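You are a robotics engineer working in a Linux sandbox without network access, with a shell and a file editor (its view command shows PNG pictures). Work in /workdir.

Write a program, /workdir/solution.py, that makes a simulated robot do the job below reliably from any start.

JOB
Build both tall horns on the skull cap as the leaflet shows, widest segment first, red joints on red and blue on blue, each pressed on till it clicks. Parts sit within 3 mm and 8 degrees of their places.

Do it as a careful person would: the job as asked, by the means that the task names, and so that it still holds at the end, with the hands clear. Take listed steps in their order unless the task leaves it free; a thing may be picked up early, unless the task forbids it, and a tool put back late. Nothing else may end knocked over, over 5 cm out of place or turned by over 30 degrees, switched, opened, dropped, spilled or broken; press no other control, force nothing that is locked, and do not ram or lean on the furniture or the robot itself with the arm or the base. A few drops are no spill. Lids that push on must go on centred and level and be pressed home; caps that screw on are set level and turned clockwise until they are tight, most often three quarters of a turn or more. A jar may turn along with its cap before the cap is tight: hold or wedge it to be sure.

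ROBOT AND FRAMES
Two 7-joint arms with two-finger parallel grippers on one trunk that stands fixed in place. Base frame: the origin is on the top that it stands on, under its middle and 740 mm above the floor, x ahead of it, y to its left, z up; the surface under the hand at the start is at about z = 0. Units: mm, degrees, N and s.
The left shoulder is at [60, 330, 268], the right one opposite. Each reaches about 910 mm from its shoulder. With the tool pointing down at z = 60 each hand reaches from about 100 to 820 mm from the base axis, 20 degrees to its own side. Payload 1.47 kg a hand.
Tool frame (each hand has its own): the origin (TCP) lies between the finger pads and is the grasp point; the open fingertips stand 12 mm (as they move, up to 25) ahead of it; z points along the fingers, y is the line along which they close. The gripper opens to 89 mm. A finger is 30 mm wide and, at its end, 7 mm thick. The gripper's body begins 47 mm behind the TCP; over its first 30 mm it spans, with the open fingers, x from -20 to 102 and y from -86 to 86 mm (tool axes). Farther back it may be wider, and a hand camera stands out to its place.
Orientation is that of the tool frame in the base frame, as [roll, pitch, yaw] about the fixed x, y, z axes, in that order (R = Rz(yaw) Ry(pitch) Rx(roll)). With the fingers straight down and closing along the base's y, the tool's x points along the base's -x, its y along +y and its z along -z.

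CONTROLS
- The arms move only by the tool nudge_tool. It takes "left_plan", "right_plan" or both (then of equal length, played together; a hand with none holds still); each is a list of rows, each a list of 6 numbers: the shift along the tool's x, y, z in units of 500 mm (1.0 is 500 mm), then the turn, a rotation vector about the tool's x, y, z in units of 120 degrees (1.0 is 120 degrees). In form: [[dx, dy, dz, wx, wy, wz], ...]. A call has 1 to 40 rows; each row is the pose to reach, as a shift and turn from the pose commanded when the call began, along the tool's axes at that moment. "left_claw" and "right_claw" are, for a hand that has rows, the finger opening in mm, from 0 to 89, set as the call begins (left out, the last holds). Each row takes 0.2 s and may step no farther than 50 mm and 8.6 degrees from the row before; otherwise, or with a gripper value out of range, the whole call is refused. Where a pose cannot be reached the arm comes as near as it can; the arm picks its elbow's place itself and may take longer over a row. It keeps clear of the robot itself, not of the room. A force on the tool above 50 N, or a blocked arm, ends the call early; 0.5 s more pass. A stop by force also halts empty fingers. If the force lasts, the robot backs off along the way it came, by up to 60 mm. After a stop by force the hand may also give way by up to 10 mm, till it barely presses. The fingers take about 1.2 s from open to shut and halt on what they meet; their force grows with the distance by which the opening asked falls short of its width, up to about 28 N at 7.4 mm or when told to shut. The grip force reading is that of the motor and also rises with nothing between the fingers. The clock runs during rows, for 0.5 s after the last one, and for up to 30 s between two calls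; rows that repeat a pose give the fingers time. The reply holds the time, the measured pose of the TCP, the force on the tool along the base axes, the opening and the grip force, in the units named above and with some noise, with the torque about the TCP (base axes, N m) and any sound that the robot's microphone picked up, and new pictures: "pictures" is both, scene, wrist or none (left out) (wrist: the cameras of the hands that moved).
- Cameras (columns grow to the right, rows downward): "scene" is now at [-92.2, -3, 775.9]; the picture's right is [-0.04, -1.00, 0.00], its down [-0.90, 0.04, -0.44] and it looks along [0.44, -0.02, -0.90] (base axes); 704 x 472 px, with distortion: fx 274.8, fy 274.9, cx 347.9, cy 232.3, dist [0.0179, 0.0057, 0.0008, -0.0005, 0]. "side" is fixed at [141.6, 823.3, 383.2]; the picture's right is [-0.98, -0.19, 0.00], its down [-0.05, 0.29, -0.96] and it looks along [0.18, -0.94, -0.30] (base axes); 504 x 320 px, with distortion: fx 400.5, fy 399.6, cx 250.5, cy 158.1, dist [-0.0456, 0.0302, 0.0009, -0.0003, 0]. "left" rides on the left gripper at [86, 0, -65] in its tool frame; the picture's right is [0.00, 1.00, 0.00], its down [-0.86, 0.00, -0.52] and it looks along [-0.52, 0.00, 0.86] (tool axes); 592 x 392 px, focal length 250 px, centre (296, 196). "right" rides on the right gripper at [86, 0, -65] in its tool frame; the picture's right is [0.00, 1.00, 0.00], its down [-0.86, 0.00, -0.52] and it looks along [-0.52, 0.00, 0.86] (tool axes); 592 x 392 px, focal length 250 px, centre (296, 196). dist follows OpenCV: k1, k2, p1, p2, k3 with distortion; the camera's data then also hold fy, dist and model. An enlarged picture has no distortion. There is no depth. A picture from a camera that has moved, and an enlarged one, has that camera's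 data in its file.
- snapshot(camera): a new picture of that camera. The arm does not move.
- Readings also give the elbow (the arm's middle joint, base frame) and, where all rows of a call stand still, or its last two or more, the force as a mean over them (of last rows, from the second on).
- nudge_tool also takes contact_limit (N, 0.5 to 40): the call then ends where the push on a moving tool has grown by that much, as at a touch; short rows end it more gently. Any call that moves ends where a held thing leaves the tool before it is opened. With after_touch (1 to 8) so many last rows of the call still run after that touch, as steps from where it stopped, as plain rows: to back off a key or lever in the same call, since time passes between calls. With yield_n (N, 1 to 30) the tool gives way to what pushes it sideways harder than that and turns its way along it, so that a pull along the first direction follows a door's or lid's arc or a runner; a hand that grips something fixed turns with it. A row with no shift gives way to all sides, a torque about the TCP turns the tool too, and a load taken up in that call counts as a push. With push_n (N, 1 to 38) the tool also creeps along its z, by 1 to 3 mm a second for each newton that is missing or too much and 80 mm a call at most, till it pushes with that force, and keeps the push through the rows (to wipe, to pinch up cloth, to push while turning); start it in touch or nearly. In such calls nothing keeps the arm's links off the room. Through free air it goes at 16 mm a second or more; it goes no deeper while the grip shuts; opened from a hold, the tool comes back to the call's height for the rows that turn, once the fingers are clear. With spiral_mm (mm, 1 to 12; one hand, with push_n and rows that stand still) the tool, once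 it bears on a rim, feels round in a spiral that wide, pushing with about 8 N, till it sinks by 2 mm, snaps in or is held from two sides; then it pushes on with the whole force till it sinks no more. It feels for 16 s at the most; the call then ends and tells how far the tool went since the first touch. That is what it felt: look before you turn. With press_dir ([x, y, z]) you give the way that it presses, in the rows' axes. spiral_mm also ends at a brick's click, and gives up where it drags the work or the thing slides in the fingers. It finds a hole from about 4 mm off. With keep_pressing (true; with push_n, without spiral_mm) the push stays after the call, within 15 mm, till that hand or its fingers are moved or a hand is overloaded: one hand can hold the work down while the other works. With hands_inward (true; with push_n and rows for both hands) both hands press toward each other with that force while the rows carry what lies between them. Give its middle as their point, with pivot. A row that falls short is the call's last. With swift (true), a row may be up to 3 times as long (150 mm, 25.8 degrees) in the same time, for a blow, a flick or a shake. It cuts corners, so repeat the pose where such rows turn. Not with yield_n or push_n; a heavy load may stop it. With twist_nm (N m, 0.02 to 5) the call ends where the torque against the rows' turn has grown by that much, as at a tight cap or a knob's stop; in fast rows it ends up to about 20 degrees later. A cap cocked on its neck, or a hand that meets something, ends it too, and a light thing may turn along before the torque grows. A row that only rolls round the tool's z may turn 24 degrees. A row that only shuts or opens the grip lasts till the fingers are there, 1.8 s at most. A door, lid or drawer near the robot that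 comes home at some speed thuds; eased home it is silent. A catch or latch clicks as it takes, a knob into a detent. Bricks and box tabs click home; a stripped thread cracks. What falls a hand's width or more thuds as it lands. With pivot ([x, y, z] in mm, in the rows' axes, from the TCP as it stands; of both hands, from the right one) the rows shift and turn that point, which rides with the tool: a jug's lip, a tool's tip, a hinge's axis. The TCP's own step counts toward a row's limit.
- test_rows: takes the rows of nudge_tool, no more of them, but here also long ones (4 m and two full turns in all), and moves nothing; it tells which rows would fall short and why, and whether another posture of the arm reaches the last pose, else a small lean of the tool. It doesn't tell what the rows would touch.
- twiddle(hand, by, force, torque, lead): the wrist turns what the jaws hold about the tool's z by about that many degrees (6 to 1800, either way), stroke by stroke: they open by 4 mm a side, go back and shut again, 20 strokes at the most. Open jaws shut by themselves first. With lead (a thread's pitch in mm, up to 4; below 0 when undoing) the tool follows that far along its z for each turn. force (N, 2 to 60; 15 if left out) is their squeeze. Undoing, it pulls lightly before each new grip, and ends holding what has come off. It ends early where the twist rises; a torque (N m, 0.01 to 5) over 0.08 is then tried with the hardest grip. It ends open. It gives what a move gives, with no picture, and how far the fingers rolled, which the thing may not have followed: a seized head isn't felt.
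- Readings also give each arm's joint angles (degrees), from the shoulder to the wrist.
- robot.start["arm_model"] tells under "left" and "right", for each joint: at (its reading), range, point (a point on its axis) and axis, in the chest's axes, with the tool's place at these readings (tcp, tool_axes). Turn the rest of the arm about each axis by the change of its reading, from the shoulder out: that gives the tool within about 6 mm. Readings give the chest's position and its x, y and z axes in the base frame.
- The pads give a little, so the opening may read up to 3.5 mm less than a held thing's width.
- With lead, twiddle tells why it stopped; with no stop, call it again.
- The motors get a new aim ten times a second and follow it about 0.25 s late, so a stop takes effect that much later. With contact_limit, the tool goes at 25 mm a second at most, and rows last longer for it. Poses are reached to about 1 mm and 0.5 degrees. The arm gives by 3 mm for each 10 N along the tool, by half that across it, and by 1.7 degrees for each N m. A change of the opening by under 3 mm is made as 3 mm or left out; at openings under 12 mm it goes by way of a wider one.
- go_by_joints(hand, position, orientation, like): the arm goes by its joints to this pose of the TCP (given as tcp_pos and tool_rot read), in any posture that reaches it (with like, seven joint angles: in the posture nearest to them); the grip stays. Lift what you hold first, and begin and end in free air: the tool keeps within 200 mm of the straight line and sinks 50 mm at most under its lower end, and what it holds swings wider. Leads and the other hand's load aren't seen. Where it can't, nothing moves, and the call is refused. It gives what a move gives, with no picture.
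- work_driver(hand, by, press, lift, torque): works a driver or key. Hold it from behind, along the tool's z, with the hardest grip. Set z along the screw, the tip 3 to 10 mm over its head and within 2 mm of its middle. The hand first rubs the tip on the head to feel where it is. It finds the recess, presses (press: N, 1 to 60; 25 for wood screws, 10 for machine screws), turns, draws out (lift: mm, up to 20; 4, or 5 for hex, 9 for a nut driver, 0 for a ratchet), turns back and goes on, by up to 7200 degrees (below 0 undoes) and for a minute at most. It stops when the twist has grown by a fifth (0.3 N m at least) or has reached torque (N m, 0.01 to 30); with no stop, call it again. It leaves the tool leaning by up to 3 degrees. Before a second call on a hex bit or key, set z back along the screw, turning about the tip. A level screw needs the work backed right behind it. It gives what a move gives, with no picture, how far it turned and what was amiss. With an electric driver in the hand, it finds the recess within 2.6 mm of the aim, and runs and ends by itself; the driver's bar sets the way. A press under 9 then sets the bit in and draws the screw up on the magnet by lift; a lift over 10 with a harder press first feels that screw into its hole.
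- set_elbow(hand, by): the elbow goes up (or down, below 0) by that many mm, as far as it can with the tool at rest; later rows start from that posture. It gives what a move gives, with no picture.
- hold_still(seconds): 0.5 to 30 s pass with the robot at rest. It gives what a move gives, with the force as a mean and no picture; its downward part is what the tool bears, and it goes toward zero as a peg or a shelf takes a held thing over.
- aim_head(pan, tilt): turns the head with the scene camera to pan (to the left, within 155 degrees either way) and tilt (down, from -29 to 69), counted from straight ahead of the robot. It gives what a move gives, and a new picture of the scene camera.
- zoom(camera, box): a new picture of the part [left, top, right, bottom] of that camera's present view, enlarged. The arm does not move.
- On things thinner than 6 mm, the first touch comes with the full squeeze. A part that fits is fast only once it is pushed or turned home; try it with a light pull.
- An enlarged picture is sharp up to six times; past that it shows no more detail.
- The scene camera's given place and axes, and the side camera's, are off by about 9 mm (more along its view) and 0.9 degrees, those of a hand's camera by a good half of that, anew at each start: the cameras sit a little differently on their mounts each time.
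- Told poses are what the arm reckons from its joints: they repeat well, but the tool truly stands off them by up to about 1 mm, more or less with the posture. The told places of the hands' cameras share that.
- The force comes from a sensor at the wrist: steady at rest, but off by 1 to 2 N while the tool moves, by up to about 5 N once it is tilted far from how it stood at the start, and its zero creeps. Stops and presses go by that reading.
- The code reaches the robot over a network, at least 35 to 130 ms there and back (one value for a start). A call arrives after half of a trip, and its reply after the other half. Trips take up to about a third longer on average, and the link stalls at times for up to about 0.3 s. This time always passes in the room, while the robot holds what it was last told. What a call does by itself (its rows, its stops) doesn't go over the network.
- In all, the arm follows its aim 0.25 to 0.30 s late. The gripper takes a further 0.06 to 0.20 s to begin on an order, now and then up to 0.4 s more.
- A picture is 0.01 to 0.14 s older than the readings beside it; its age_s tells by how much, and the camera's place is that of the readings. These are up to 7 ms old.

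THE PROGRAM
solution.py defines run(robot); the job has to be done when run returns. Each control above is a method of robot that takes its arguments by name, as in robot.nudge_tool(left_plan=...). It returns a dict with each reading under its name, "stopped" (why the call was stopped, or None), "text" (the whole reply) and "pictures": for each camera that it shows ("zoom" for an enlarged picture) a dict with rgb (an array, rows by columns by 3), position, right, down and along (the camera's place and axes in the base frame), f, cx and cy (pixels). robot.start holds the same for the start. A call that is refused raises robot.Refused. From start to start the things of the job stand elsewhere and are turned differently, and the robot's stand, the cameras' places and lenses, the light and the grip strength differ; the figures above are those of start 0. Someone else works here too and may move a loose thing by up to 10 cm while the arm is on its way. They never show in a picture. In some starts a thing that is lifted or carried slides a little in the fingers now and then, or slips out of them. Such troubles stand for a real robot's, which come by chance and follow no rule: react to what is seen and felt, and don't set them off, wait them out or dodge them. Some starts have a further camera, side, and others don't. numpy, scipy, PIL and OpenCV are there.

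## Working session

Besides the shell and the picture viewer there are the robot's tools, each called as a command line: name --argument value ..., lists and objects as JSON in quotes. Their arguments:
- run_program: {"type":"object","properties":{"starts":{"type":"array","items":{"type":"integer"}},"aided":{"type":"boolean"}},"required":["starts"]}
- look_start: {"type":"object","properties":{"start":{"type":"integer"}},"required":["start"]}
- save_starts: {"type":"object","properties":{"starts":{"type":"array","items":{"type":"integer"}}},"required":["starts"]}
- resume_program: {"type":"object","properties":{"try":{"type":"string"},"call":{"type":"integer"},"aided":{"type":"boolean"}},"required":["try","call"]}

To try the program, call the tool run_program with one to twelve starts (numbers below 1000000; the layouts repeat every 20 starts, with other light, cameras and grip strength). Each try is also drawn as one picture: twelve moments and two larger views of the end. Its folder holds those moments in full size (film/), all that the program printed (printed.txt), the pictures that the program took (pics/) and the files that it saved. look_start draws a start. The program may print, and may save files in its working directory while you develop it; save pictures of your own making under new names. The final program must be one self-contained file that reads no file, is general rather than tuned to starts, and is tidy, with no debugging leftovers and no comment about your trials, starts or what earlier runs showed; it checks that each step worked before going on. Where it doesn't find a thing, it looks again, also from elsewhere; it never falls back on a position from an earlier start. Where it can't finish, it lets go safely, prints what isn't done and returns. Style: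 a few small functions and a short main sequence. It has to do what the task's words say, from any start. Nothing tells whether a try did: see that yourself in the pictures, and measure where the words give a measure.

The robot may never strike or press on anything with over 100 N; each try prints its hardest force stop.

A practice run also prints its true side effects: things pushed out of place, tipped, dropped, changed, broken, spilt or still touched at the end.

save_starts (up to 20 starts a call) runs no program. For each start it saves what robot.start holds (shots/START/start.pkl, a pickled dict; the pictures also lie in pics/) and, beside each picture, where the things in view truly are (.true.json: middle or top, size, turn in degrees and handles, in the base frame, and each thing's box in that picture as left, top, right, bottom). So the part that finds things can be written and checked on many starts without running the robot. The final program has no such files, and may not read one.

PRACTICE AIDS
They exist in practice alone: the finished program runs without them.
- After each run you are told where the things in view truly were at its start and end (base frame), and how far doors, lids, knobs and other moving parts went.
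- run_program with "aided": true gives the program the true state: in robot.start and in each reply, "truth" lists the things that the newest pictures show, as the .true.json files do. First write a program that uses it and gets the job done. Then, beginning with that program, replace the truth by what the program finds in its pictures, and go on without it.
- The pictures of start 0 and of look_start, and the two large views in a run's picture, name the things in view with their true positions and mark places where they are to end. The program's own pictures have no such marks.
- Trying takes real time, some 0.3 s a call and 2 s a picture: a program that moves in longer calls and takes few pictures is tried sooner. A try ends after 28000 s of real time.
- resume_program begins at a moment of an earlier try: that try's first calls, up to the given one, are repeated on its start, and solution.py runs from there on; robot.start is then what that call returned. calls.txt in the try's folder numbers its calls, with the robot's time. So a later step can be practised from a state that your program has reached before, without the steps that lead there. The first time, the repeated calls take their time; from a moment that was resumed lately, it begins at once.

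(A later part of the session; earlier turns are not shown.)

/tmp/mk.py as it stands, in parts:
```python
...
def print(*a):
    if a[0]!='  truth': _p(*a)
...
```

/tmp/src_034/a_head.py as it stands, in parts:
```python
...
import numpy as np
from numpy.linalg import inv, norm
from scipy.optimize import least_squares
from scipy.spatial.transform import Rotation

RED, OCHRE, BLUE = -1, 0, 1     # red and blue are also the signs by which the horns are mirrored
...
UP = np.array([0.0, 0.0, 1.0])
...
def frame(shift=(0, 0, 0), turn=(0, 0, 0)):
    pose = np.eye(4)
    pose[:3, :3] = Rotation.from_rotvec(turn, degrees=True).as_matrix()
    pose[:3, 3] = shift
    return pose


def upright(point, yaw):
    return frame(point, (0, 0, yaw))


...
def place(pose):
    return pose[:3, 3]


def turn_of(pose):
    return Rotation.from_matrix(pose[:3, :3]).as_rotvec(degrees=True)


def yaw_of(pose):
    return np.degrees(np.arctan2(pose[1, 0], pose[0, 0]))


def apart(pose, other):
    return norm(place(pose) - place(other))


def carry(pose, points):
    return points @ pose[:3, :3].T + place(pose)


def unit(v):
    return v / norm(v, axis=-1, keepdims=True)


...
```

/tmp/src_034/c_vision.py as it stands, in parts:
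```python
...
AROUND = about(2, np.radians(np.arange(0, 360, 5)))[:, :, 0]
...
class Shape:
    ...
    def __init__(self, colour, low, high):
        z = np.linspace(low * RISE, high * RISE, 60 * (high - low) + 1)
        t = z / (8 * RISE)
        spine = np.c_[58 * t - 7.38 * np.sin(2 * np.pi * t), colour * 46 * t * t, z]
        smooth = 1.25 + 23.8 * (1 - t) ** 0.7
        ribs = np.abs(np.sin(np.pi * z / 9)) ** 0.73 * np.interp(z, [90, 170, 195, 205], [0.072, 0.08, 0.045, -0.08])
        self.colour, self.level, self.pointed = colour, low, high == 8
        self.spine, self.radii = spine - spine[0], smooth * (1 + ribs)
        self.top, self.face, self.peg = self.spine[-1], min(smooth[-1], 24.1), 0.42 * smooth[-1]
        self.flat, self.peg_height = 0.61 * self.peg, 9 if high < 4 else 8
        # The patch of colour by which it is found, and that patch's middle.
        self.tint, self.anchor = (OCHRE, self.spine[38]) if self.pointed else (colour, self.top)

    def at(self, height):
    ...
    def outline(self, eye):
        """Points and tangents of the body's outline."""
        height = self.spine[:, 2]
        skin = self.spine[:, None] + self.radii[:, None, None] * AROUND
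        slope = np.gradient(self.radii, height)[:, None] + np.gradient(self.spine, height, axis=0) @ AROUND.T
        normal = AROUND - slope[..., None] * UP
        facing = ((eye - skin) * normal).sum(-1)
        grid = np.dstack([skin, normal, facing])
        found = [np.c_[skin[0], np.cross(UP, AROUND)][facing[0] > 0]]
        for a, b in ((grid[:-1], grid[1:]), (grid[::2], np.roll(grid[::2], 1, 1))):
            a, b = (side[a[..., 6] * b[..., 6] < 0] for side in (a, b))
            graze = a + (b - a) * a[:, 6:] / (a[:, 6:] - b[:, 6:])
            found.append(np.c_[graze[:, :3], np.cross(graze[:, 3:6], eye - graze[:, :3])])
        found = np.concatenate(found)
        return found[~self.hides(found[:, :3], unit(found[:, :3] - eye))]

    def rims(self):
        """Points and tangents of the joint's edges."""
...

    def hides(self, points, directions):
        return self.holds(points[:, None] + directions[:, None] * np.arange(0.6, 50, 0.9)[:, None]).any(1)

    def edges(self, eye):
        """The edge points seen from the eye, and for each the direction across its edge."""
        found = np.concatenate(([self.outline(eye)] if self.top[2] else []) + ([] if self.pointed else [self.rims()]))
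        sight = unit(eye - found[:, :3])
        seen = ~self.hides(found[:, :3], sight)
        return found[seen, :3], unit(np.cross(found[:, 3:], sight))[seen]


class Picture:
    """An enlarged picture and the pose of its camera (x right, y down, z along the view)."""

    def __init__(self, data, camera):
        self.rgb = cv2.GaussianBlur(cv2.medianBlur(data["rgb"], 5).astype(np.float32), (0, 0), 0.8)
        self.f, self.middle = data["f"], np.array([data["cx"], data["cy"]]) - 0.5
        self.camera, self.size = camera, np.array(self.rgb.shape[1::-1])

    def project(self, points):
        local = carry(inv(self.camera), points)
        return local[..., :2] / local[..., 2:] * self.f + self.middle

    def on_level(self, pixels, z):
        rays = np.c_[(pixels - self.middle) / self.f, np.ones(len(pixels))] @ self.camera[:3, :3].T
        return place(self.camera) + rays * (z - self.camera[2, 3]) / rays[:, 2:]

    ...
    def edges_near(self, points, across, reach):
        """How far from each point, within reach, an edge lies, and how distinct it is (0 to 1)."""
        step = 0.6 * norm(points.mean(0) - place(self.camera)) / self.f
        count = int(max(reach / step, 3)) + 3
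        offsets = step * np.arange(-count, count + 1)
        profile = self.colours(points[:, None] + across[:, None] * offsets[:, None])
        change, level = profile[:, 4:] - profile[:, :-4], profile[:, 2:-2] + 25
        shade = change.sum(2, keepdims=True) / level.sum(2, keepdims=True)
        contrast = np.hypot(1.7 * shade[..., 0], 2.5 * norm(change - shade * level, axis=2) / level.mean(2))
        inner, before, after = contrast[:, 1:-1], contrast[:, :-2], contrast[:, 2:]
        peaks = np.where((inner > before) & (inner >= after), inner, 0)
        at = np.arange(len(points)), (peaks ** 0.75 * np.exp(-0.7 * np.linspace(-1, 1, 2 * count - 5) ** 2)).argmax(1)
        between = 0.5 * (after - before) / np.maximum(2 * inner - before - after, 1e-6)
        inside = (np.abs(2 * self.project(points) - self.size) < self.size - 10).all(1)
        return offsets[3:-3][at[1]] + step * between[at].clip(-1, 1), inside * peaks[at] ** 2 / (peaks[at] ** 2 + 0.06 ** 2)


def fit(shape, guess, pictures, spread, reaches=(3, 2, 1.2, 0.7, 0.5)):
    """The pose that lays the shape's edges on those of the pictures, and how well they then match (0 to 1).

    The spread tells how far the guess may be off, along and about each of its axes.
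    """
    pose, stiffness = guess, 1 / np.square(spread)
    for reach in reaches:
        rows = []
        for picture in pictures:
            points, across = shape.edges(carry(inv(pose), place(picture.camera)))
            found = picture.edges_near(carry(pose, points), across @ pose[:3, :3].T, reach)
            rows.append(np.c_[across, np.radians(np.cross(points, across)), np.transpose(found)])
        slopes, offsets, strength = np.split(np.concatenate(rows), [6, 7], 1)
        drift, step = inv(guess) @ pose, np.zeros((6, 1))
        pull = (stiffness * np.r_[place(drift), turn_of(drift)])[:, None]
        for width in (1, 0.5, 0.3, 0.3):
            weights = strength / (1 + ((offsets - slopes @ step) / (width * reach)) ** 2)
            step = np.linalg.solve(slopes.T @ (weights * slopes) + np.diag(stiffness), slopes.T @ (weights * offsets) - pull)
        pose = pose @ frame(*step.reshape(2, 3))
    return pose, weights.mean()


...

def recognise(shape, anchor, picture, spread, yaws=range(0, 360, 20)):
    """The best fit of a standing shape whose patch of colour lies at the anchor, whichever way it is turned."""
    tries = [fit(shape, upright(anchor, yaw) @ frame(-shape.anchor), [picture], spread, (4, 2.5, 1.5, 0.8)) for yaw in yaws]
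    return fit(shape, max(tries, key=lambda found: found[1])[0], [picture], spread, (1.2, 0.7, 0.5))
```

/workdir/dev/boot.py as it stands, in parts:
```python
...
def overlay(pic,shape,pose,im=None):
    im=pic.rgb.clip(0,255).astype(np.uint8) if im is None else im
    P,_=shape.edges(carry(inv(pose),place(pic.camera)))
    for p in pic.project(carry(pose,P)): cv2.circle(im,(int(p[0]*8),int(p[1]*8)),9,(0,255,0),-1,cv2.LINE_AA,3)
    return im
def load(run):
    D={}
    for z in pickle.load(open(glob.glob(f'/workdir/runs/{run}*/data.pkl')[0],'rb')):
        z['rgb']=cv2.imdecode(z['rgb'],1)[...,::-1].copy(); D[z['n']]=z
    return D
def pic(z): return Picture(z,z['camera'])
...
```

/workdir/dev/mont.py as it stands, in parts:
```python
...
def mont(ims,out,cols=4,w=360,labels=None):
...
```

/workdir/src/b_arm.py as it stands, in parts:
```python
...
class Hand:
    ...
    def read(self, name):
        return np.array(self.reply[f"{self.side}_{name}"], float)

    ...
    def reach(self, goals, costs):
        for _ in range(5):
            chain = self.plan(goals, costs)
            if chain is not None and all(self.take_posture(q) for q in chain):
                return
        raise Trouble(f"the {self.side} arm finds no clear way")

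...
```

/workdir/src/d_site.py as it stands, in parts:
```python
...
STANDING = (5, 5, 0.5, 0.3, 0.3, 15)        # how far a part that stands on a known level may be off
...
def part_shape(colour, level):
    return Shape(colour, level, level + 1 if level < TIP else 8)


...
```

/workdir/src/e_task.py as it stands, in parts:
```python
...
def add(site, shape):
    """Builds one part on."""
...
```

View /tmp/m.png

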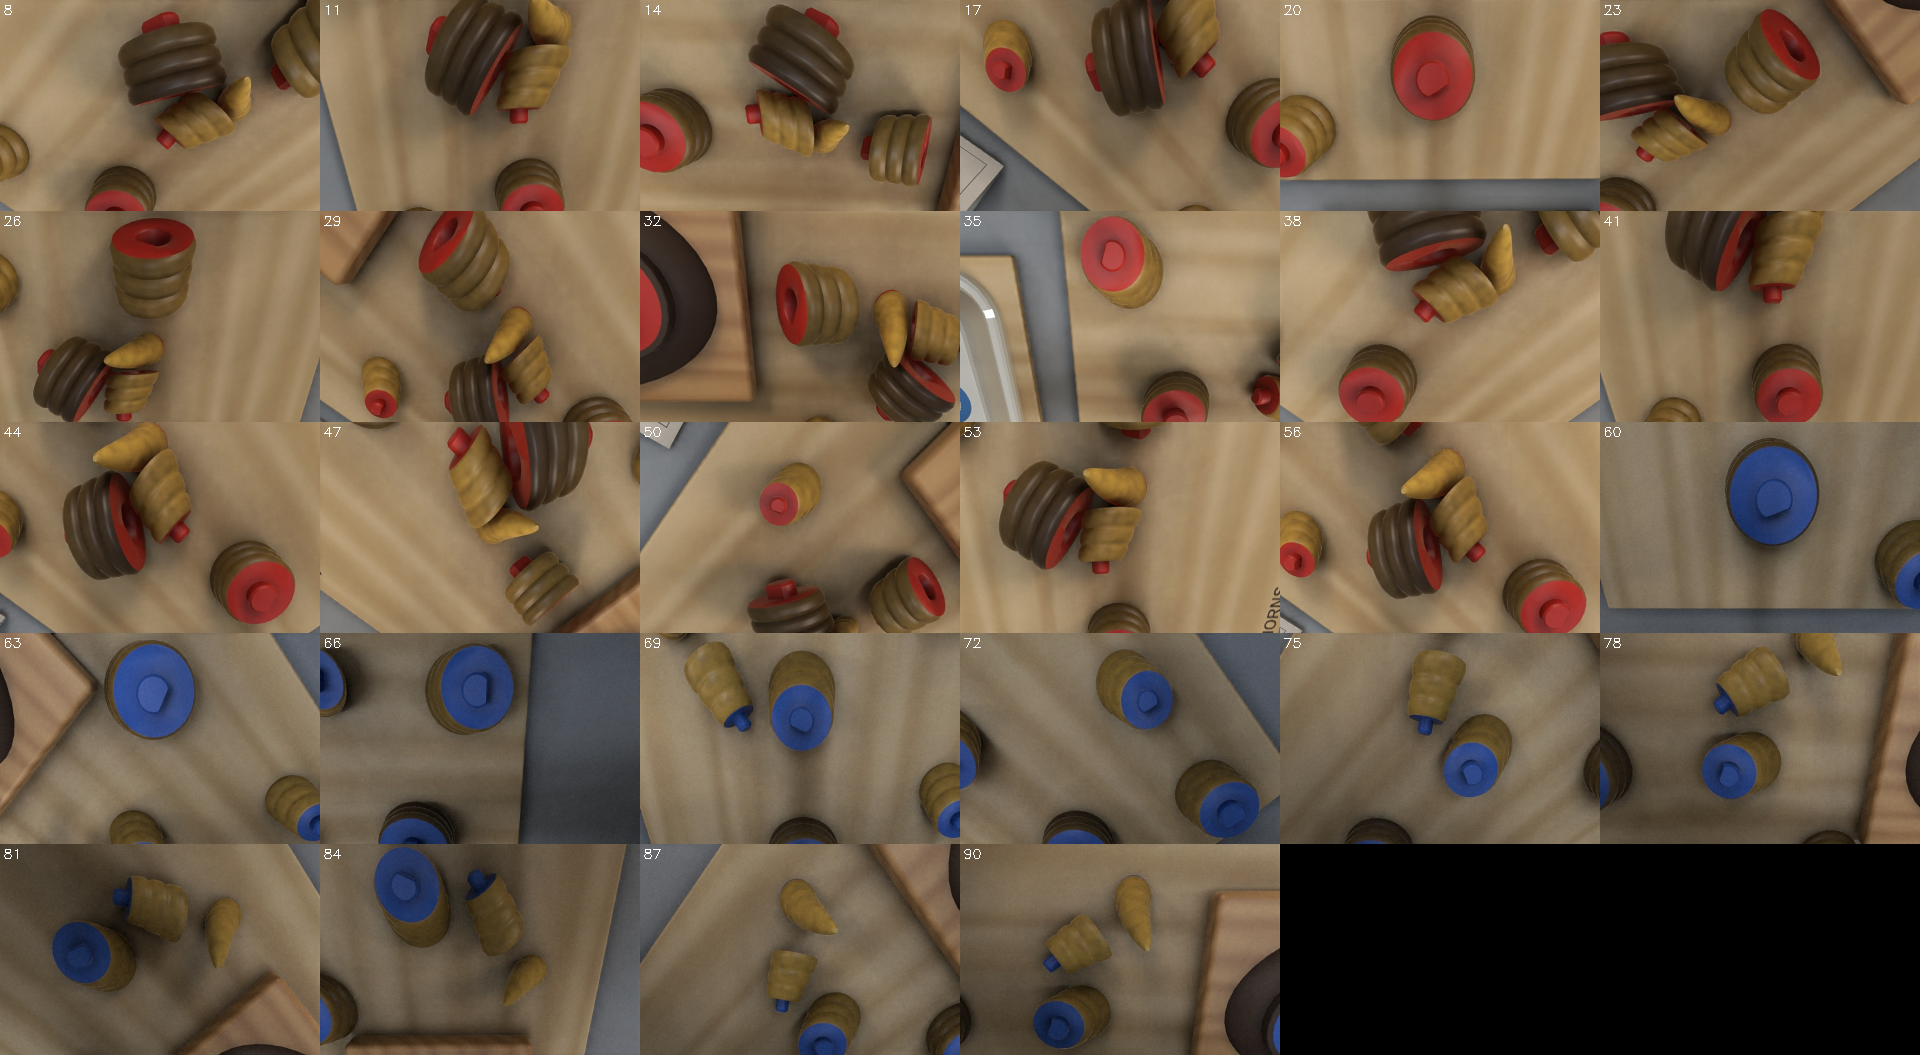

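```bash
cd /workdir && rm -rf /tmp/src_048 && cp -r src /tmp/src_048 && python - <<'E'
import re
p='/workdir/src/c_vision.py'; s=open(p).read()
s=s.replace('''        # The patch of colour by which it is found, and that patch's middle.
        self.tint, self.anchor = (OCHRE, self.spine[38]) if self.pointed else (colour, self.top)
''','''        self.skin = self.spine[:, None] + self.radii[:, None, None] * AROUND
        self.middle = np.average(self.spine, 0, self.radii ** 2)
''')
s=s.replace('''        skin = self.spine[:, None] + self.radii[:, None, None] * AROUND
        slope =''','''        slope =''')
s=s.replace('''        facing = ((eye - skin) * normal).sum(-1)
        grid = np.dstack([skin, normal, facing])
        found = [np.c_[skin[0], np.cross(UP, AROUND)][facing[0] > 0]]
''','''        grid = np.dstack([self.skin, normal, ((eye - self.skin) * normal).sum(-1)])
        found = []
''')
s=s.replace('''        return found[~self.hides(found[:, :3], unit(found[:, :3] - eye))]
''','''        foot = np.c_[self.skin[0], np.cross(UP, AROUND)][(grid[0, :, 6] > 0) | (eye[2] < 0)]
        return np.r_[foot, found[~self.hides(found[:, :3], unit(found[:, :3] - eye))]]
''')
s=s.replace('''    def hides(self, points, directions):''','''    def tipped(self, tilt, toward):
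        """Its pose on a floor at z = 0, with its middle over the origin, when tilted toward an azimuth of its own."""
        pose = upright((0, 0, 0), toward) @ frame(turn=(0, tilt, 0)) @ upright((0, 0, 0), -toward)
        points = np.r_[self.skin[::4].reshape(-1, 3), self.skin[-1] if self.pointed else self.rims()[:, :3]]
        pose[:3, 3] = np.r_[-carry(pose, self.middle)[:2], -carry(pose, points)[:, 2].min()]
        return pose

    def toppled(self):
        """The poses in which it can lie."""
        for toward in range(0, 360, 30):
            poses = [self.tipped(tilt, toward) for tilt in range(60, 186, 3)]
            heights = [carry(pose, self.middle)[2] for pose in poses]
            yield from (poses[i] for i in argrelmin(np.array(heights))[0])

    def hides(self, points, directions):''')
s=s.replace('''        change, level = profile[:, 4:] - profile[:, :-4], profile[:, 2:-2] + 25
        shade = change.sum(2, keepdims=True) / level.sum(2, keepdims=True)
        contrast = np.hypot(1.7 * shade[..., 0], 2.5 * norm(change - shade * level, axis=2) / level.mean(2))
''','''        contrast = contrast_of(profile[:, 4:] - profile[:, :-4], profile[:, 2:-2])
''')
s=s.replace('''class Picture:
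''','''def contrast_of(change, colour):
    """How much a change of colour stands out; shading counts less than hue."""
    level = colour + 25
    shade = change.sum(2, keepdims=True) / level.sum(2, keepdims=True)
    return np.hypot(1.7 * shade[..., 0], 2.5 * norm(change - shade * level, axis=2) / level.mean(2))


class Picture:
''')
s=s.replace('''    The spread tells how far the guess may be off, along and about each of its axes.
    """
    pose, stiffness = guess, 1 / np.square(spread)
''','''    The spread tells how far the guess may be off, along and about each axis of the cameras' frame of reference.
    """
    axes = np.kron(np.eye(2), guess[:3, :3]) / np.c_[list(spread)]
    pose, stiffness = guess, axes.T @ axes
''')
s=s.replace('''        pull = (stiffness * np.r_[place(drift), turn_of(drift)])[:, None]
''','''        pull = stiffness @ np.r_[place(drift), turn_of(drift)][:, None]
''')
s=s.replace("slopes.T @ (weights * slopes) + np.diag(stiffness)","slopes.T @ (weights * slopes) + stiffness")
i=s.index('def recognise(')
s=s[:i]+'''def edge_maps(picture, scale):
    """For each of eight directions, how near an edge across it lies to each pixel of the picture, scaled down."""
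    small = cv2.resize(picture.rgb, None, fx=scale, fy=scale, interpolation=cv2.INTER_AREA)
    down, right = np.gradient(small, axis=(0, 1))
    contrast = np.array([contrast_of(2 * (right * np.cos(a) + down * np.sin(a)), small) for a in np.arange(8) * np.pi / 8])
    strength = np.float32(contrast ** 2 / (contrast ** 2 + 0.25 ** 2))
    return np.array([cv2.GaussianBlur(one, (0, 0), 1) for one in (strength - np.roll(strength, 4, 0)).clip(0)])


def recognise(shape, poses, picture, spread, reach=32):
    """The best fit of a shape that lies in one of the poses, shifted along the floor by up to reach."""
    pixel = apart(poses[0], picture.camera) / picture.f
    maps = np.pad(edge_maps(picture, pixel), ((0, 0), (2 * reach,) * 2, (2 * reach,) * 2))
    windows = sliding_window_view(maps, (2 * reach + 1,) * 2, (1, 2))
    guesses = []
    for pose in poses:
        points, across = shape.edges(carry(inv(pose), place(picture.camera)))
        pixels = picture.project(carry(pose, points))
        du, dv = (picture.project(carry(pose, points + across)) - pixels).T
        u, v = np.int32((pixels + 0.5) * pixel + reach).clip(0, np.array(windows.shape[2:0:-1]) - 1).T
        scores = windows[np.int32(np.round(np.arctan2(dv, du) * 8 / np.pi)) % 8, v, u].mean(0)
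        shift = (np.array(np.unravel_index(scores.argmax(), scores.shape)[::-1]) - reach) / pixel
        middle = carry(pose, shape.middle)
        guesses.append((scores.max(), frame(picture.on_level(picture.project(middle[None]) + shift, middle[2])[0] - middle) @ pose))
    guesses.sort(key=lambda guess: -guess[0])
    tries = [fit(shape, guess, [picture], spread, (3, 2, 1.2, 0.8)) for _, guess in guesses[:12]]
    return fit(shape, max(tries, key=lambda found: found[1])[0], [picture], spread, (1.2, 0.7, 0.5))
'''
open(p,'w').write(s)
p='/workdir/src/a_head.py'; s=open(p).read()
s=s.replace('''from numpy.linalg import inv, norm
from scipy.optimize import least_squares
''','''from numpy.lib.stride_tricks import sliding_window_view
from numpy.linalg import inv, norm
from scipy.optimize import least_squares
from scipy.signal import argrelmin
''')
open(p,'w').write(s)
E
cat > dev/r1.py <<'E'
exec(open('/workdir/dev/boot.py').read())
import re
SIZES={(54,54):0,(52,49):1,(51,46):2,(49,42):3,(44,38):4,(35,33):5,(23,32):6}
LYING=(5,5,1,8,8,15)
D=load('048_start3'); ims=[]; labels=[]
for l in open('/workdir/runs/048_start3/notes.txt'):
    if 'VIEW' not in l: continue
    v=[float(x) for x in re.findall(r'-?\d+\.?\d*',l.split('VIEW')[1])]
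    n=int(v[0]); colour=RED if 'red' in l else BLUE; level=SIZES[int(v[4]),int(v[5])]; tilt=v[7]; c=np.array(v[8:11])
    if len(sys.argv)>1 and n%2!=int(sys.argv[1]): continue
    shape=part_shape(colour,level); P=pic(D[n]); c[2]=9.6
    t0=time.time()
    a,ma=recognise(shape,[upright(c,yaw)@shape.tipped(0,0) for yaw in range(0,360,15)],P,STANDING); t1=time.time()
    rests=list(shape.toppled())
    b,mb=recognise(shape,[upright(c,yaw)@r for r in rests for yaw in range(0,360,15)],P,LYING)
    print(n,colour,level,tilt,v[1:4],'stand %.2f lie %.2f'%(ma,mb),'tilt %.0f'%np.degrees(np.arccos(b[2,2])),carry(a if ma>mb else b,shape.middle),yaw_of(a).round(),len(rests),'%.1f %.1f'%(t1-t0,time.time()-t1),flush=True)
    ims.append(overlay(P,shape,a if ma>mb else b)); labels.append(n)
mont(ims,f'/tmp/m{sys.argv[1]}.png',5,380,labels)
E
export OMP_NUM_THREADS=1 OPENBLAS_NUM_THREADS=1; python dev/r1.py 0 > /tmp/o0 & python dev/r1.py 1 > /tmp/o1; wait; sort -n /tmp/o0 /tmp/o1
```

```text
8 -1 0 99.0 [317.0, 193.0, 33.0] stand 0.26 lie 0.66 tilt 100 [313.15 195.72  33.7 ] 144.0 36 0.4 4.2
11 -1 0 99.0 [317.0, 193.0, 33.0] stand 0.29 lie 0.66 tilt 99 [313.16 195.92  33.51] -80.0 36 0.5 4.3
14 -1 0 99.0 [317.0, 193.0, 33.0] stand 0.27 lie 0.68 tilt 99 [313.33 195.43  33.72] -36.0 36 0.4 4.3
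17 -1 0 99.0 [317.0, 193.0, 33.0] stand 0.21 lie 0.57 tilt 99 [313.26 196.51  33.6 ] -46.0 36 0.5 4.2
20 -1 1 0.0 [276.0, 282.0, 27.0] stand 0.74 lie 0.34 tilt 155 [276.08 283.14  22.53] 120.0 37 0.4 4.1
23 -1 2 117.0 [266.0, 139.0, 25.0] stand 0.24 lie 0.73 tilt 117 [265.27 134.24  27.74] 87.0 38 0.4 4.1
26 -1 2 117.0 [266.0, 139.0, 25.0] stand 0.32 lie 0.73 tilt 117 [265.53 134.51  27.74] -87.0 38 0.4 4.1
29 -1 2 117.0 [266.0, 139.0, 25.0] stand 0.23 lie 0.60 tilt 117 [265.26 134.89  27.83] -87.0 38 0.4 4.3
32 -1 2 117.0 [266.0, 139.0, 25.0] stand 0.31 lie 0.32 tilt 79 [266.12 138.48  30.84] -87.0 38 0.4 4.4
35 -1 3 0.0 [363.0, 320.0, 26.0] stand 0.73 lie 0.41 tilt 147 [364.   319.6   22.31] 71.0 26 0.4 2.9
38 -1 4 76.0 [281.0, 212.0, 26.0] stand 0.23 lie 0.53 tilt 77 [282.48 206.8   24.45] -82.0 21 0.4 2.3
41 -1 4 76.0 [281.0, 212.0, 26.0] stand 0.23 lie 0.52 tilt 77 [282.15 207.49  24.34] 95.0 21 0.4 2.1
44 -1 4 76.0 [281.0, 212.0, 26.0] stand 0.25 lie 0.48 tilt 77 [282.2  207.48  24.64] 90.0 21 0.4 2.3
47 -1 4 76.0 [281.0, 212.0, 26.0] stand 0.23 lie 0.57 tilt 77 [282.85 206.93  24.59] 94.0 21 0.4 2.2
50 -1 5 0.0 [361.0, 144.0, 26.0] stand 0.66 lie 0.32 tilt 177 [361.1  145.98  21.68] 116.0 16 0.4 1.6
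53 -1 6 0.0 [273.0, 180.0, 36.0] stand 0.40 lie 0.32 tilt 77 [274.95 202.7   26.26] -52.0 12 0.4 1.0
56 -1 6 0.0 [273.0, 180.0, 36.0] stand 0.37 lie 0.30 tilt 68 [277.89 210.24  26.29] -57.0 12 0.4 1.1
60 1 0 0.0 [268.0, -299.0, 27.0] stand 0.66 lie 0.26 tilt 154 [ 268.94 -299.7    22.59] -70.0 36 0.4 4.4
63 1 1 0.0 [341.0, -136.0, 27.0] stand 0.69 lie 0.34 tilt 152 [ 342.79 -136.8    22.56] -70.0 37 0.4 4.2
66 1 2 0.0 [361.0, -339.0, 27.0] stand 0.74 lie 0.45 tilt 149 [ 361.82 -339.43   22.47] -92.0 38 0.4 4.4
69 1 3 0.0 [267.0, -197.0, 26.0] stand 0.70 lie 0.43 tilt 148 [ 267.69 -198.55   22.13] -113.0 26 0.4 2.8
72 1 4 0.0 [366.0, -255.0, 26.0] stand 0.66 lie 0.33 tilt 140 [ 366.61 -256.84   22.14] -105.0 21 0.4 2.0
75 1 5 73.0 [226.0, -195.0, 24.0] stand 0.21 lie 0.51 tilt 74 [ 223.09 -191.87   21.24] 154.0 16 0.4 1.7
78 1 5 73.0 [226.0, -195.0, 24.0] stand 0.21 lie 0.52 tilt 74 [ 223.2  -192.21   21.35] 91.0 16 0.4 1.6
81 1 5 73.0 [226.0, -195.0, 24.0] stand 0.24 lie 0.45 tilt 74 [ 223.33 -192.11   21.47] -137.0 16 0.4 1.5
84 1 5 73.0 [226.0, -195.0, 24.0] stand 0.20 lie 0.51 tilt 74 [ 223.49 -192.3    21.17] 88.0 16 0.4 1.5
87 1 6 0.0 [202.0, -157.0, 36.0] stand 0.55 lie 0.22 tilt 75 [ 204.55 -158.8    26.15] -56.0 12 0.4 1.0
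90 1 6 0.0 [202.0, -157.0, 36.0] stand 0.56 lie 0.27 tilt 95 [ 204.59 -158.81   26.13] -56.0 12 0.4 1.0
```

```bash
cd /workdir && cat > dev/r2.py <<'E'
exec(open('/workdir/dev/boot.py').read())
import re
LYING=(5,5,1,8,8,15)
half=int(sys.argv[1])
for run in ['040_start1','040_start3','040_start4','040_start5','040_start7','040_start8'][half::2]:
    D=load(run); level=None; seen=set()
    for l in open(f'/workdir/runs/{run}/notes.txt'):
        if 'PART' in l: level,colour=map(int,l.split()[2:4])
        if '] cap [' in l: board=float(re.findall(r'-?\d+\.?\d*',l)[3])-46
        if 'locate' in l and (level,colour) not in seen:
            seen.add((level,colour))
            v=[float(x) for x in re.findall(r'-?\d+\.?\d*',l)]; P=pic(D[int(v[0])]); c=np.r_[v[1:3],board]
            out=[]
            for lv,co in [(level,colour),(level-1,colour),(level+1,colour),(level,-colour)]:
                if not 0<=lv<=6: out.append('  -   -  '); continue
                shape=part_shape(co,lv)
                a,ma=recognise(shape,[upright(c,yaw)@shape.tipped(0,0) for yaw in range(0,360,15)],P,STANDING)
                if (lv,co)==(level,colour): err=norm(place(a)-v[6:9]),(yaw_of(a)-v[9]+180)%360-180
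                mb=recognise(shape,[upright(c,yaw)@r for r in shape.toppled() for yaw in range(0,360,15)],P,LYING)[1] if co==colour and run[-1] in '13' else 0
                out.append('%.2f %.2f'%(ma,mb))
            print(run[-1],level,colour,'old %.2f'%v[10],'err %.1f %.0f |'%err,' | '.join(out),flush=True)
E
export OMP_NUM_THREADS=1 OPENBLAS_NUM_THREADS=1; python dev/r2.py 0 > /tmp/o0 & python dev/r2.py 1 > /tmp/o1; wait; sort -k2,2n -s /tmp/o0 /tmp/o1
```

```text
1 0 -1 old 0.76 err 0.0 0 | 0.75 0.22 |   -   -   | 0.25 0.35 | 0.60 0.00
1 0 1 old 0.76 err 0.0 -0 | 0.75 0.26 |   -   -   | 0.25 0.41 | 0.58 0.00
4 0 -1 old 0.83 err 0.0 0 | 0.83 0.00 |   -   -   | 0.29 0.00 | 0.65 0.00
4 0 1 old 0.65 err 0.0 0 | 0.65 0.00 |   -   -   | 0.29 0.00 | 0.58 0.00
7 0 -1 old 0.81 err 0.1 -0 | 0.81 0.00 |   -   -   | 0.28 0.00 | 0.64 0.00
7 0 1 old 0.81 err 0.0 -0 | 0.81 0.00 |   -   -   | 0.31 0.00 | 0.64 0.00
3 0 -1 old 0.86 err 0.1 0 | 0.86 0.24 |   -   -   | 0.31 0.33 | 0.63 0.00
3 0 1 old 0.75 err 0.0 -0 | 0.75 0.24 |   -   -   | 0.31 0.31 | 0.61 0.00
5 0 -1 old 0.81 err 0.1 0 | 0.81 0.00 |   -   -   | 0.33 0.00 | 0.64 0.00
5 0 1 old 0.74 err 0.0 0 | 0.75 0.00 |   -   -   | 0.30 0.00 | 0.57 0.00
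8 0 -1 old 0.85 err 0.1 0 | 0.84 0.00 |   -   -   | 0.33 0.00 | 0.66 0.00
8 0 1 old 0.83 err 0.0 0 | 0.83 0.00 |   -   -   | 0.32 0.00 | 0.63 0.00
1 1 -1 old 0.71 err 0.1 -0 | 0.71 0.23 | 0.27 0.21 | 0.35 0.38 | 0.59 0.00
1 1 1 old 0.70 err 0.1 0 | 0.70 0.33 | 0.36 0.32 | 0.29 0.41 | 0.54 0.00
4 1 -1 old 0.77 err 0.0 0 | 0.77 0.00 | 0.32 0.00 | 0.25 0.00 | 0.64 0.00
4 1 1 old 0.68 err 0.1 -0 | 0.68 0.00 | 0.29 0.00 | 0.22 0.00 | 0.55 0.00
7 1 -1 old 0.75 err 0.1 -0 | 0.75 0.00 | 0.28 0.00 | 0.32 0.00 | 0.64 0.00
7 1 1 old 0.73 err 0.0 0 | 0.73 0.00 | 0.33 0.00 | 0.25 0.00 | 0.55 0.00
3 1 -1 old 0.80 err 0.1 -0 | 0.78 0.34 | 0.29 0.39 | 0.25 0.45 | 0.64 0.00
3 1 1 old 0.74 err 0.1 0 | 0.74 0.35 | 0.35 0.27 | 0.25 0.41 | 0.60 0.00
5 1 -1 old 0.79 err 0.0 -0 | 0.77 0.00 | 0.28 0.00 | 0.28 0.00 | 0.61 0.00
5 1 1 old 0.73 err 0.0 -0 | 0.74 0.00 | 0.33 0.00 | 0.27 0.00 | 0.55 0.00
8 1 -1 old 0.72 err 0.0 0 | 0.72 0.00 | 0.31 0.00 | 0.26 0.00 | 0.62 0.00
8 1 1 old 0.73 err 0.1 -0 | 0.74 0.00 | 0.34 0.00 | 0.24 0.00 | 0.57 0.00
1 2 -1 old 0.66 err 0.1 0 | 0.66 0.40 | 0.27 0.24 | 0.26 0.44 | 0.54 0.00
1 2 1 old 0.69 err 0.1 0 | 0.70 0.45 | 0.32 0.31 | 0.27 0.44 | 0.57 0.00
4 2 -1 old 0.71 err 0.1 -0 | 0.71 0.00 | 0.28 0.00 | 0.26 0.00 | 0.59 0.00
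4 2 1 old 0.73 err 0.1 -0 | 0.73 0.00 | 0.29 0.00 | 0.26 0.00 | 0.61 0.00
7 2 -1 old 0.69 err 0.0 -0 | 0.69 0.00 | 0.30 0.00 | 0.28 0.00 | 0.60 0.00
7 2 1 old 0.72 err 0.1 -0 | 0.73 0.00 | 0.32 0.00 | 0.27 0.00 | 0.62 0.00
3 2 -1 old 0.73 err 0.0 -0 | 0.73 0.41 | 0.26 0.21 | 0.29 0.48 | 0.60 0.00
3 2 1 old 0.75 err 0.0 -0 | 0.74 0.44 | 0.39 0.28 | 0.35 0.48 | 0.63 0.00
5 2 -1 old 0.71 err 0.1 0 | 0.71 0.00 | 0.27 0.00 | 0.29 0.00 | 0.59 0.00
5 2 1 old 0.75 err 0.0 -0 | 0.75 0.00 | 0.40 0.00 | 0.31 0.00 | 0.61 0.00
8 2 -1 old 0.71 err 0.0 -0 | 0.70 0.00 | 0.27 0.00 | 0.28 0.00 | 0.60 0.00
8 2 1 old 0.72 err 0.0 -0 | 0.72 0.00 | 0.28 0.00 | 0.25 0.00 | 0.57 0.00
1 3 -1 old 0.69 err 0.1 -0 | 0.69 0.41 | 0.26 0.40 | 0.27 0.38 | 0.62 0.00
1 3 1 old 0.69 err 0.1 -0 | 0.69 0.42 | 0.26 0.37 | 0.26 0.35 | 0.61 0.00
4 3 -1 old 0.67 err 0.0 -0 | 0.67 0.00 | 0.24 0.00 | 0.27 0.00 | 0.57 0.00
4 3 1 old 0.63 err 0.1 0 | 0.63 0.00 | 0.23 0.00 | 0.23 0.00 | 0.57 0.00
7 3 -1 old 0.69 err 0.0 -0 | 0.69 0.00 | 0.25 0.00 | 0.27 0.00 | 0.56 0.00
7 3 1 old 0.72 err 0.0 0 | 0.72 0.00 | 0.27 0.00 | 0.23 0.00 | 0.64 0.00
3 3 -1 old 0.71 err 0.1 0 | 0.70 0.41 | 0.24 0.37 | 0.25 0.44 | 0.58 0.00
3 3 1 old 0.69 err 0.1 -0 | 0.69 0.43 | 0.25 0.29 | 0.25 0.37 | 0.61 0.00
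5 3 -1 old 0.73 err 0.1 -0 | 0.73 0.00 | 0.23 0.00 | 0.28 0.00 | 0.57 0.00
5 3 1 old 0.70 err 0.0 -0 | 0.70 0.00 | 0.25 0.00 | 0.24 0.00 | 0.61 0.00
8 3 -1 old 0.64 err 0.1 0 | 0.63 0.00 | 0.32 0.00 | 0.28 0.00 | 0.58 0.00
8 3 1 old 0.71 err 0.1 -0 | 0.72 0.00 | 0.25 0.00 | 0.27 0.00 | 0.63 0.00
1 4 -1 old 0.61 err 0.0 0 | 0.60 0.43 | 0.23 0.32 | 0.30 0.39 | 0.51 0.00
1 4 1 old 0.66 err 0.1 -0 | 0.65 0.35 | 0.22 0.36 | 0.24 0.48 | 0.59 0.00
4 4 -1 old 0.64 err 0.0 -0 | 0.64 0.00 | 0.24 0.00 | 0.27 0.00 | 0.59 0.00
4 4 1 old 0.69 err 0.0 -0 | 0.69 0.00 | 0.22 0.00 | 0.22 0.00 | 0.62 0.00
7 4 -1 old 0.65 err 0.0 -0 | 0.65 0.00 | 0.22 0.00 | 0.28 0.00 | 0.58 0.00
7 4 1 old 0.69 err 0.0 0 | 0.69 0.00 | 0.23 0.00 | 0.25 0.00 | 0.54 0.00
3 4 -1 old 0.66 err 0.1 0 | 0.65 0.40 | 0.21 0.33 | 0.29 0.43 | 0.60 0.00
3 4 1 old 0.69 err 0.0 0 | 0.69 0.36 | 0.26 0.37 | 0.25 0.39 | 0.57 0.00
5 4 -1 old 0.65 err 0.1 -0 | 0.65 0.00 | 0.22 0.00 | 0.26 0.00 | 0.60 0.00
5 4 1 old 0.65 err 0.0 0 | 0.65 0.00 | 0.25 0.00 | 0.24 0.00 | 0.53 0.00
8 4 -1 old 0.67 err 0.1 0 | 0.68 0.00 | 0.22 0.00 | 0.25 0.00 | 0.59 0.00
8 4 1 old 0.67 err 0.0 -0 | 0.67 0.00 | 0.26 0.00 | 0.25 0.00 | 0.53 0.00
1 5 -1 old 0.72 err 0.0 -0 | 0.73 0.35 | 0.20 0.31 | 0.32 0.24 | 0.64 0.00
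1 5 1 old 0.66 err 0.0 -0 | 0.66 0.25 | 0.21 0.36 | 0.31 0.24 | 0.57 0.00
4 5 -1 old 0.67 err 0.0 0 | 0.66 0.00 | 0.23 0.00 | 0.32 0.00 | 0.58 0.00
4 5 1 old 0.55 err 0.1 -0 | 0.54 0.00 | 0.27 0.00 | 0.27 0.00 | 0.55 0.00
7 5 -1 old 0.69 err 0.0 -0 | 0.68 0.00 | 0.21 0.00 | 0.34 0.00 | 0.57 0.00
7 5 1 old 0.54 err 0.1 0 | 0.55 0.00 | 0.16 0.00 | 0.28 0.00 | 0.47 0.00
3 5 -1 old 0.69 err 0.1 0 | 0.69 0.37 | 0.19 0.31 | 0.36 0.19 | 0.60 0.00
3 5 1 old 0.66 err 0.1 0 | 0.67 0.39 | 0.21 0.29 | 0.32 0.17 | 0.60 0.00
5 5 -1 old 0.71 err 0.0 0 | 0.71 0.00 | 0.21 0.00 | 0.31 0.00 | 0.57 0.00
5 5 1 old 0.65 err 0.1 -0 | 0.64 0.00 | 0.26 0.00 | 0.26 0.00 | 0.57 0.00
8 5 -1 old 0.67 err 0.1 0 | 0.67 0.00 | 0.20 0.00 | 0.35 0.00 | 0.55 0.00
8 5 1 old 0.57 err 0.1 -0 | 0.57 0.00 | 0.17 0.00 | 0.31 0.00 | 0.51 0.00
1 6 -1 old 0.60 err 0.1 0 | 0.60 0.21 | 0.21 0.25 |   -   -   | 0.32 0.00
1 6 1 old 0.55 err 0.1 0 | 0.56 0.23 | 0.19 0.25 |   -   -   | 0.30 0.00
4 6 -1 old 0.54 err 0.1 -0 | 0.54 0.00 | 0.18 0.00 |   -   -   | 0.31 0.00
7 6 -1 old 0.60 err 0.0 0 | 0.60 0.00 | 0.21 0.00 |   -   -   | 0.34 0.00
7 6 1 old 0.53 err 0.1 0 | 0.53 0.00 | 0.20 0.00 |   -   -   | 0.33 0.00
3 6 -1 old 0.50 err 0.1 -0 | 0.49 0.23 | 0.17 0.26 |   -   -   | 0.34 0.00
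3 6 1 old 0.59 err 0.0 -0 | 0.59 0.30 | 0.23 0.32 |   -   -   | 0.34 0.00
5 6 -1 old 0.57 err 0.0 -0 | 0.56 0.00 | 0.20 0.00 |   -   -   | 0.34 0.00
5 6 1 old 0.54 err 0.1 -0 | 0.53 0.00 | 0.19 0.00 |   -   -   | 0.35 0.00
8 6 -1 old 0.49 err 0.1 -0 | 0.49 0.00 | 0.18 0.00 |   -   -   | 0.32 0.00
8 6 1 old 0.55 err 0.0 0 | 0.55 0.00 | 0.20 0.00 |   -   -   | 0.34 0.00
```

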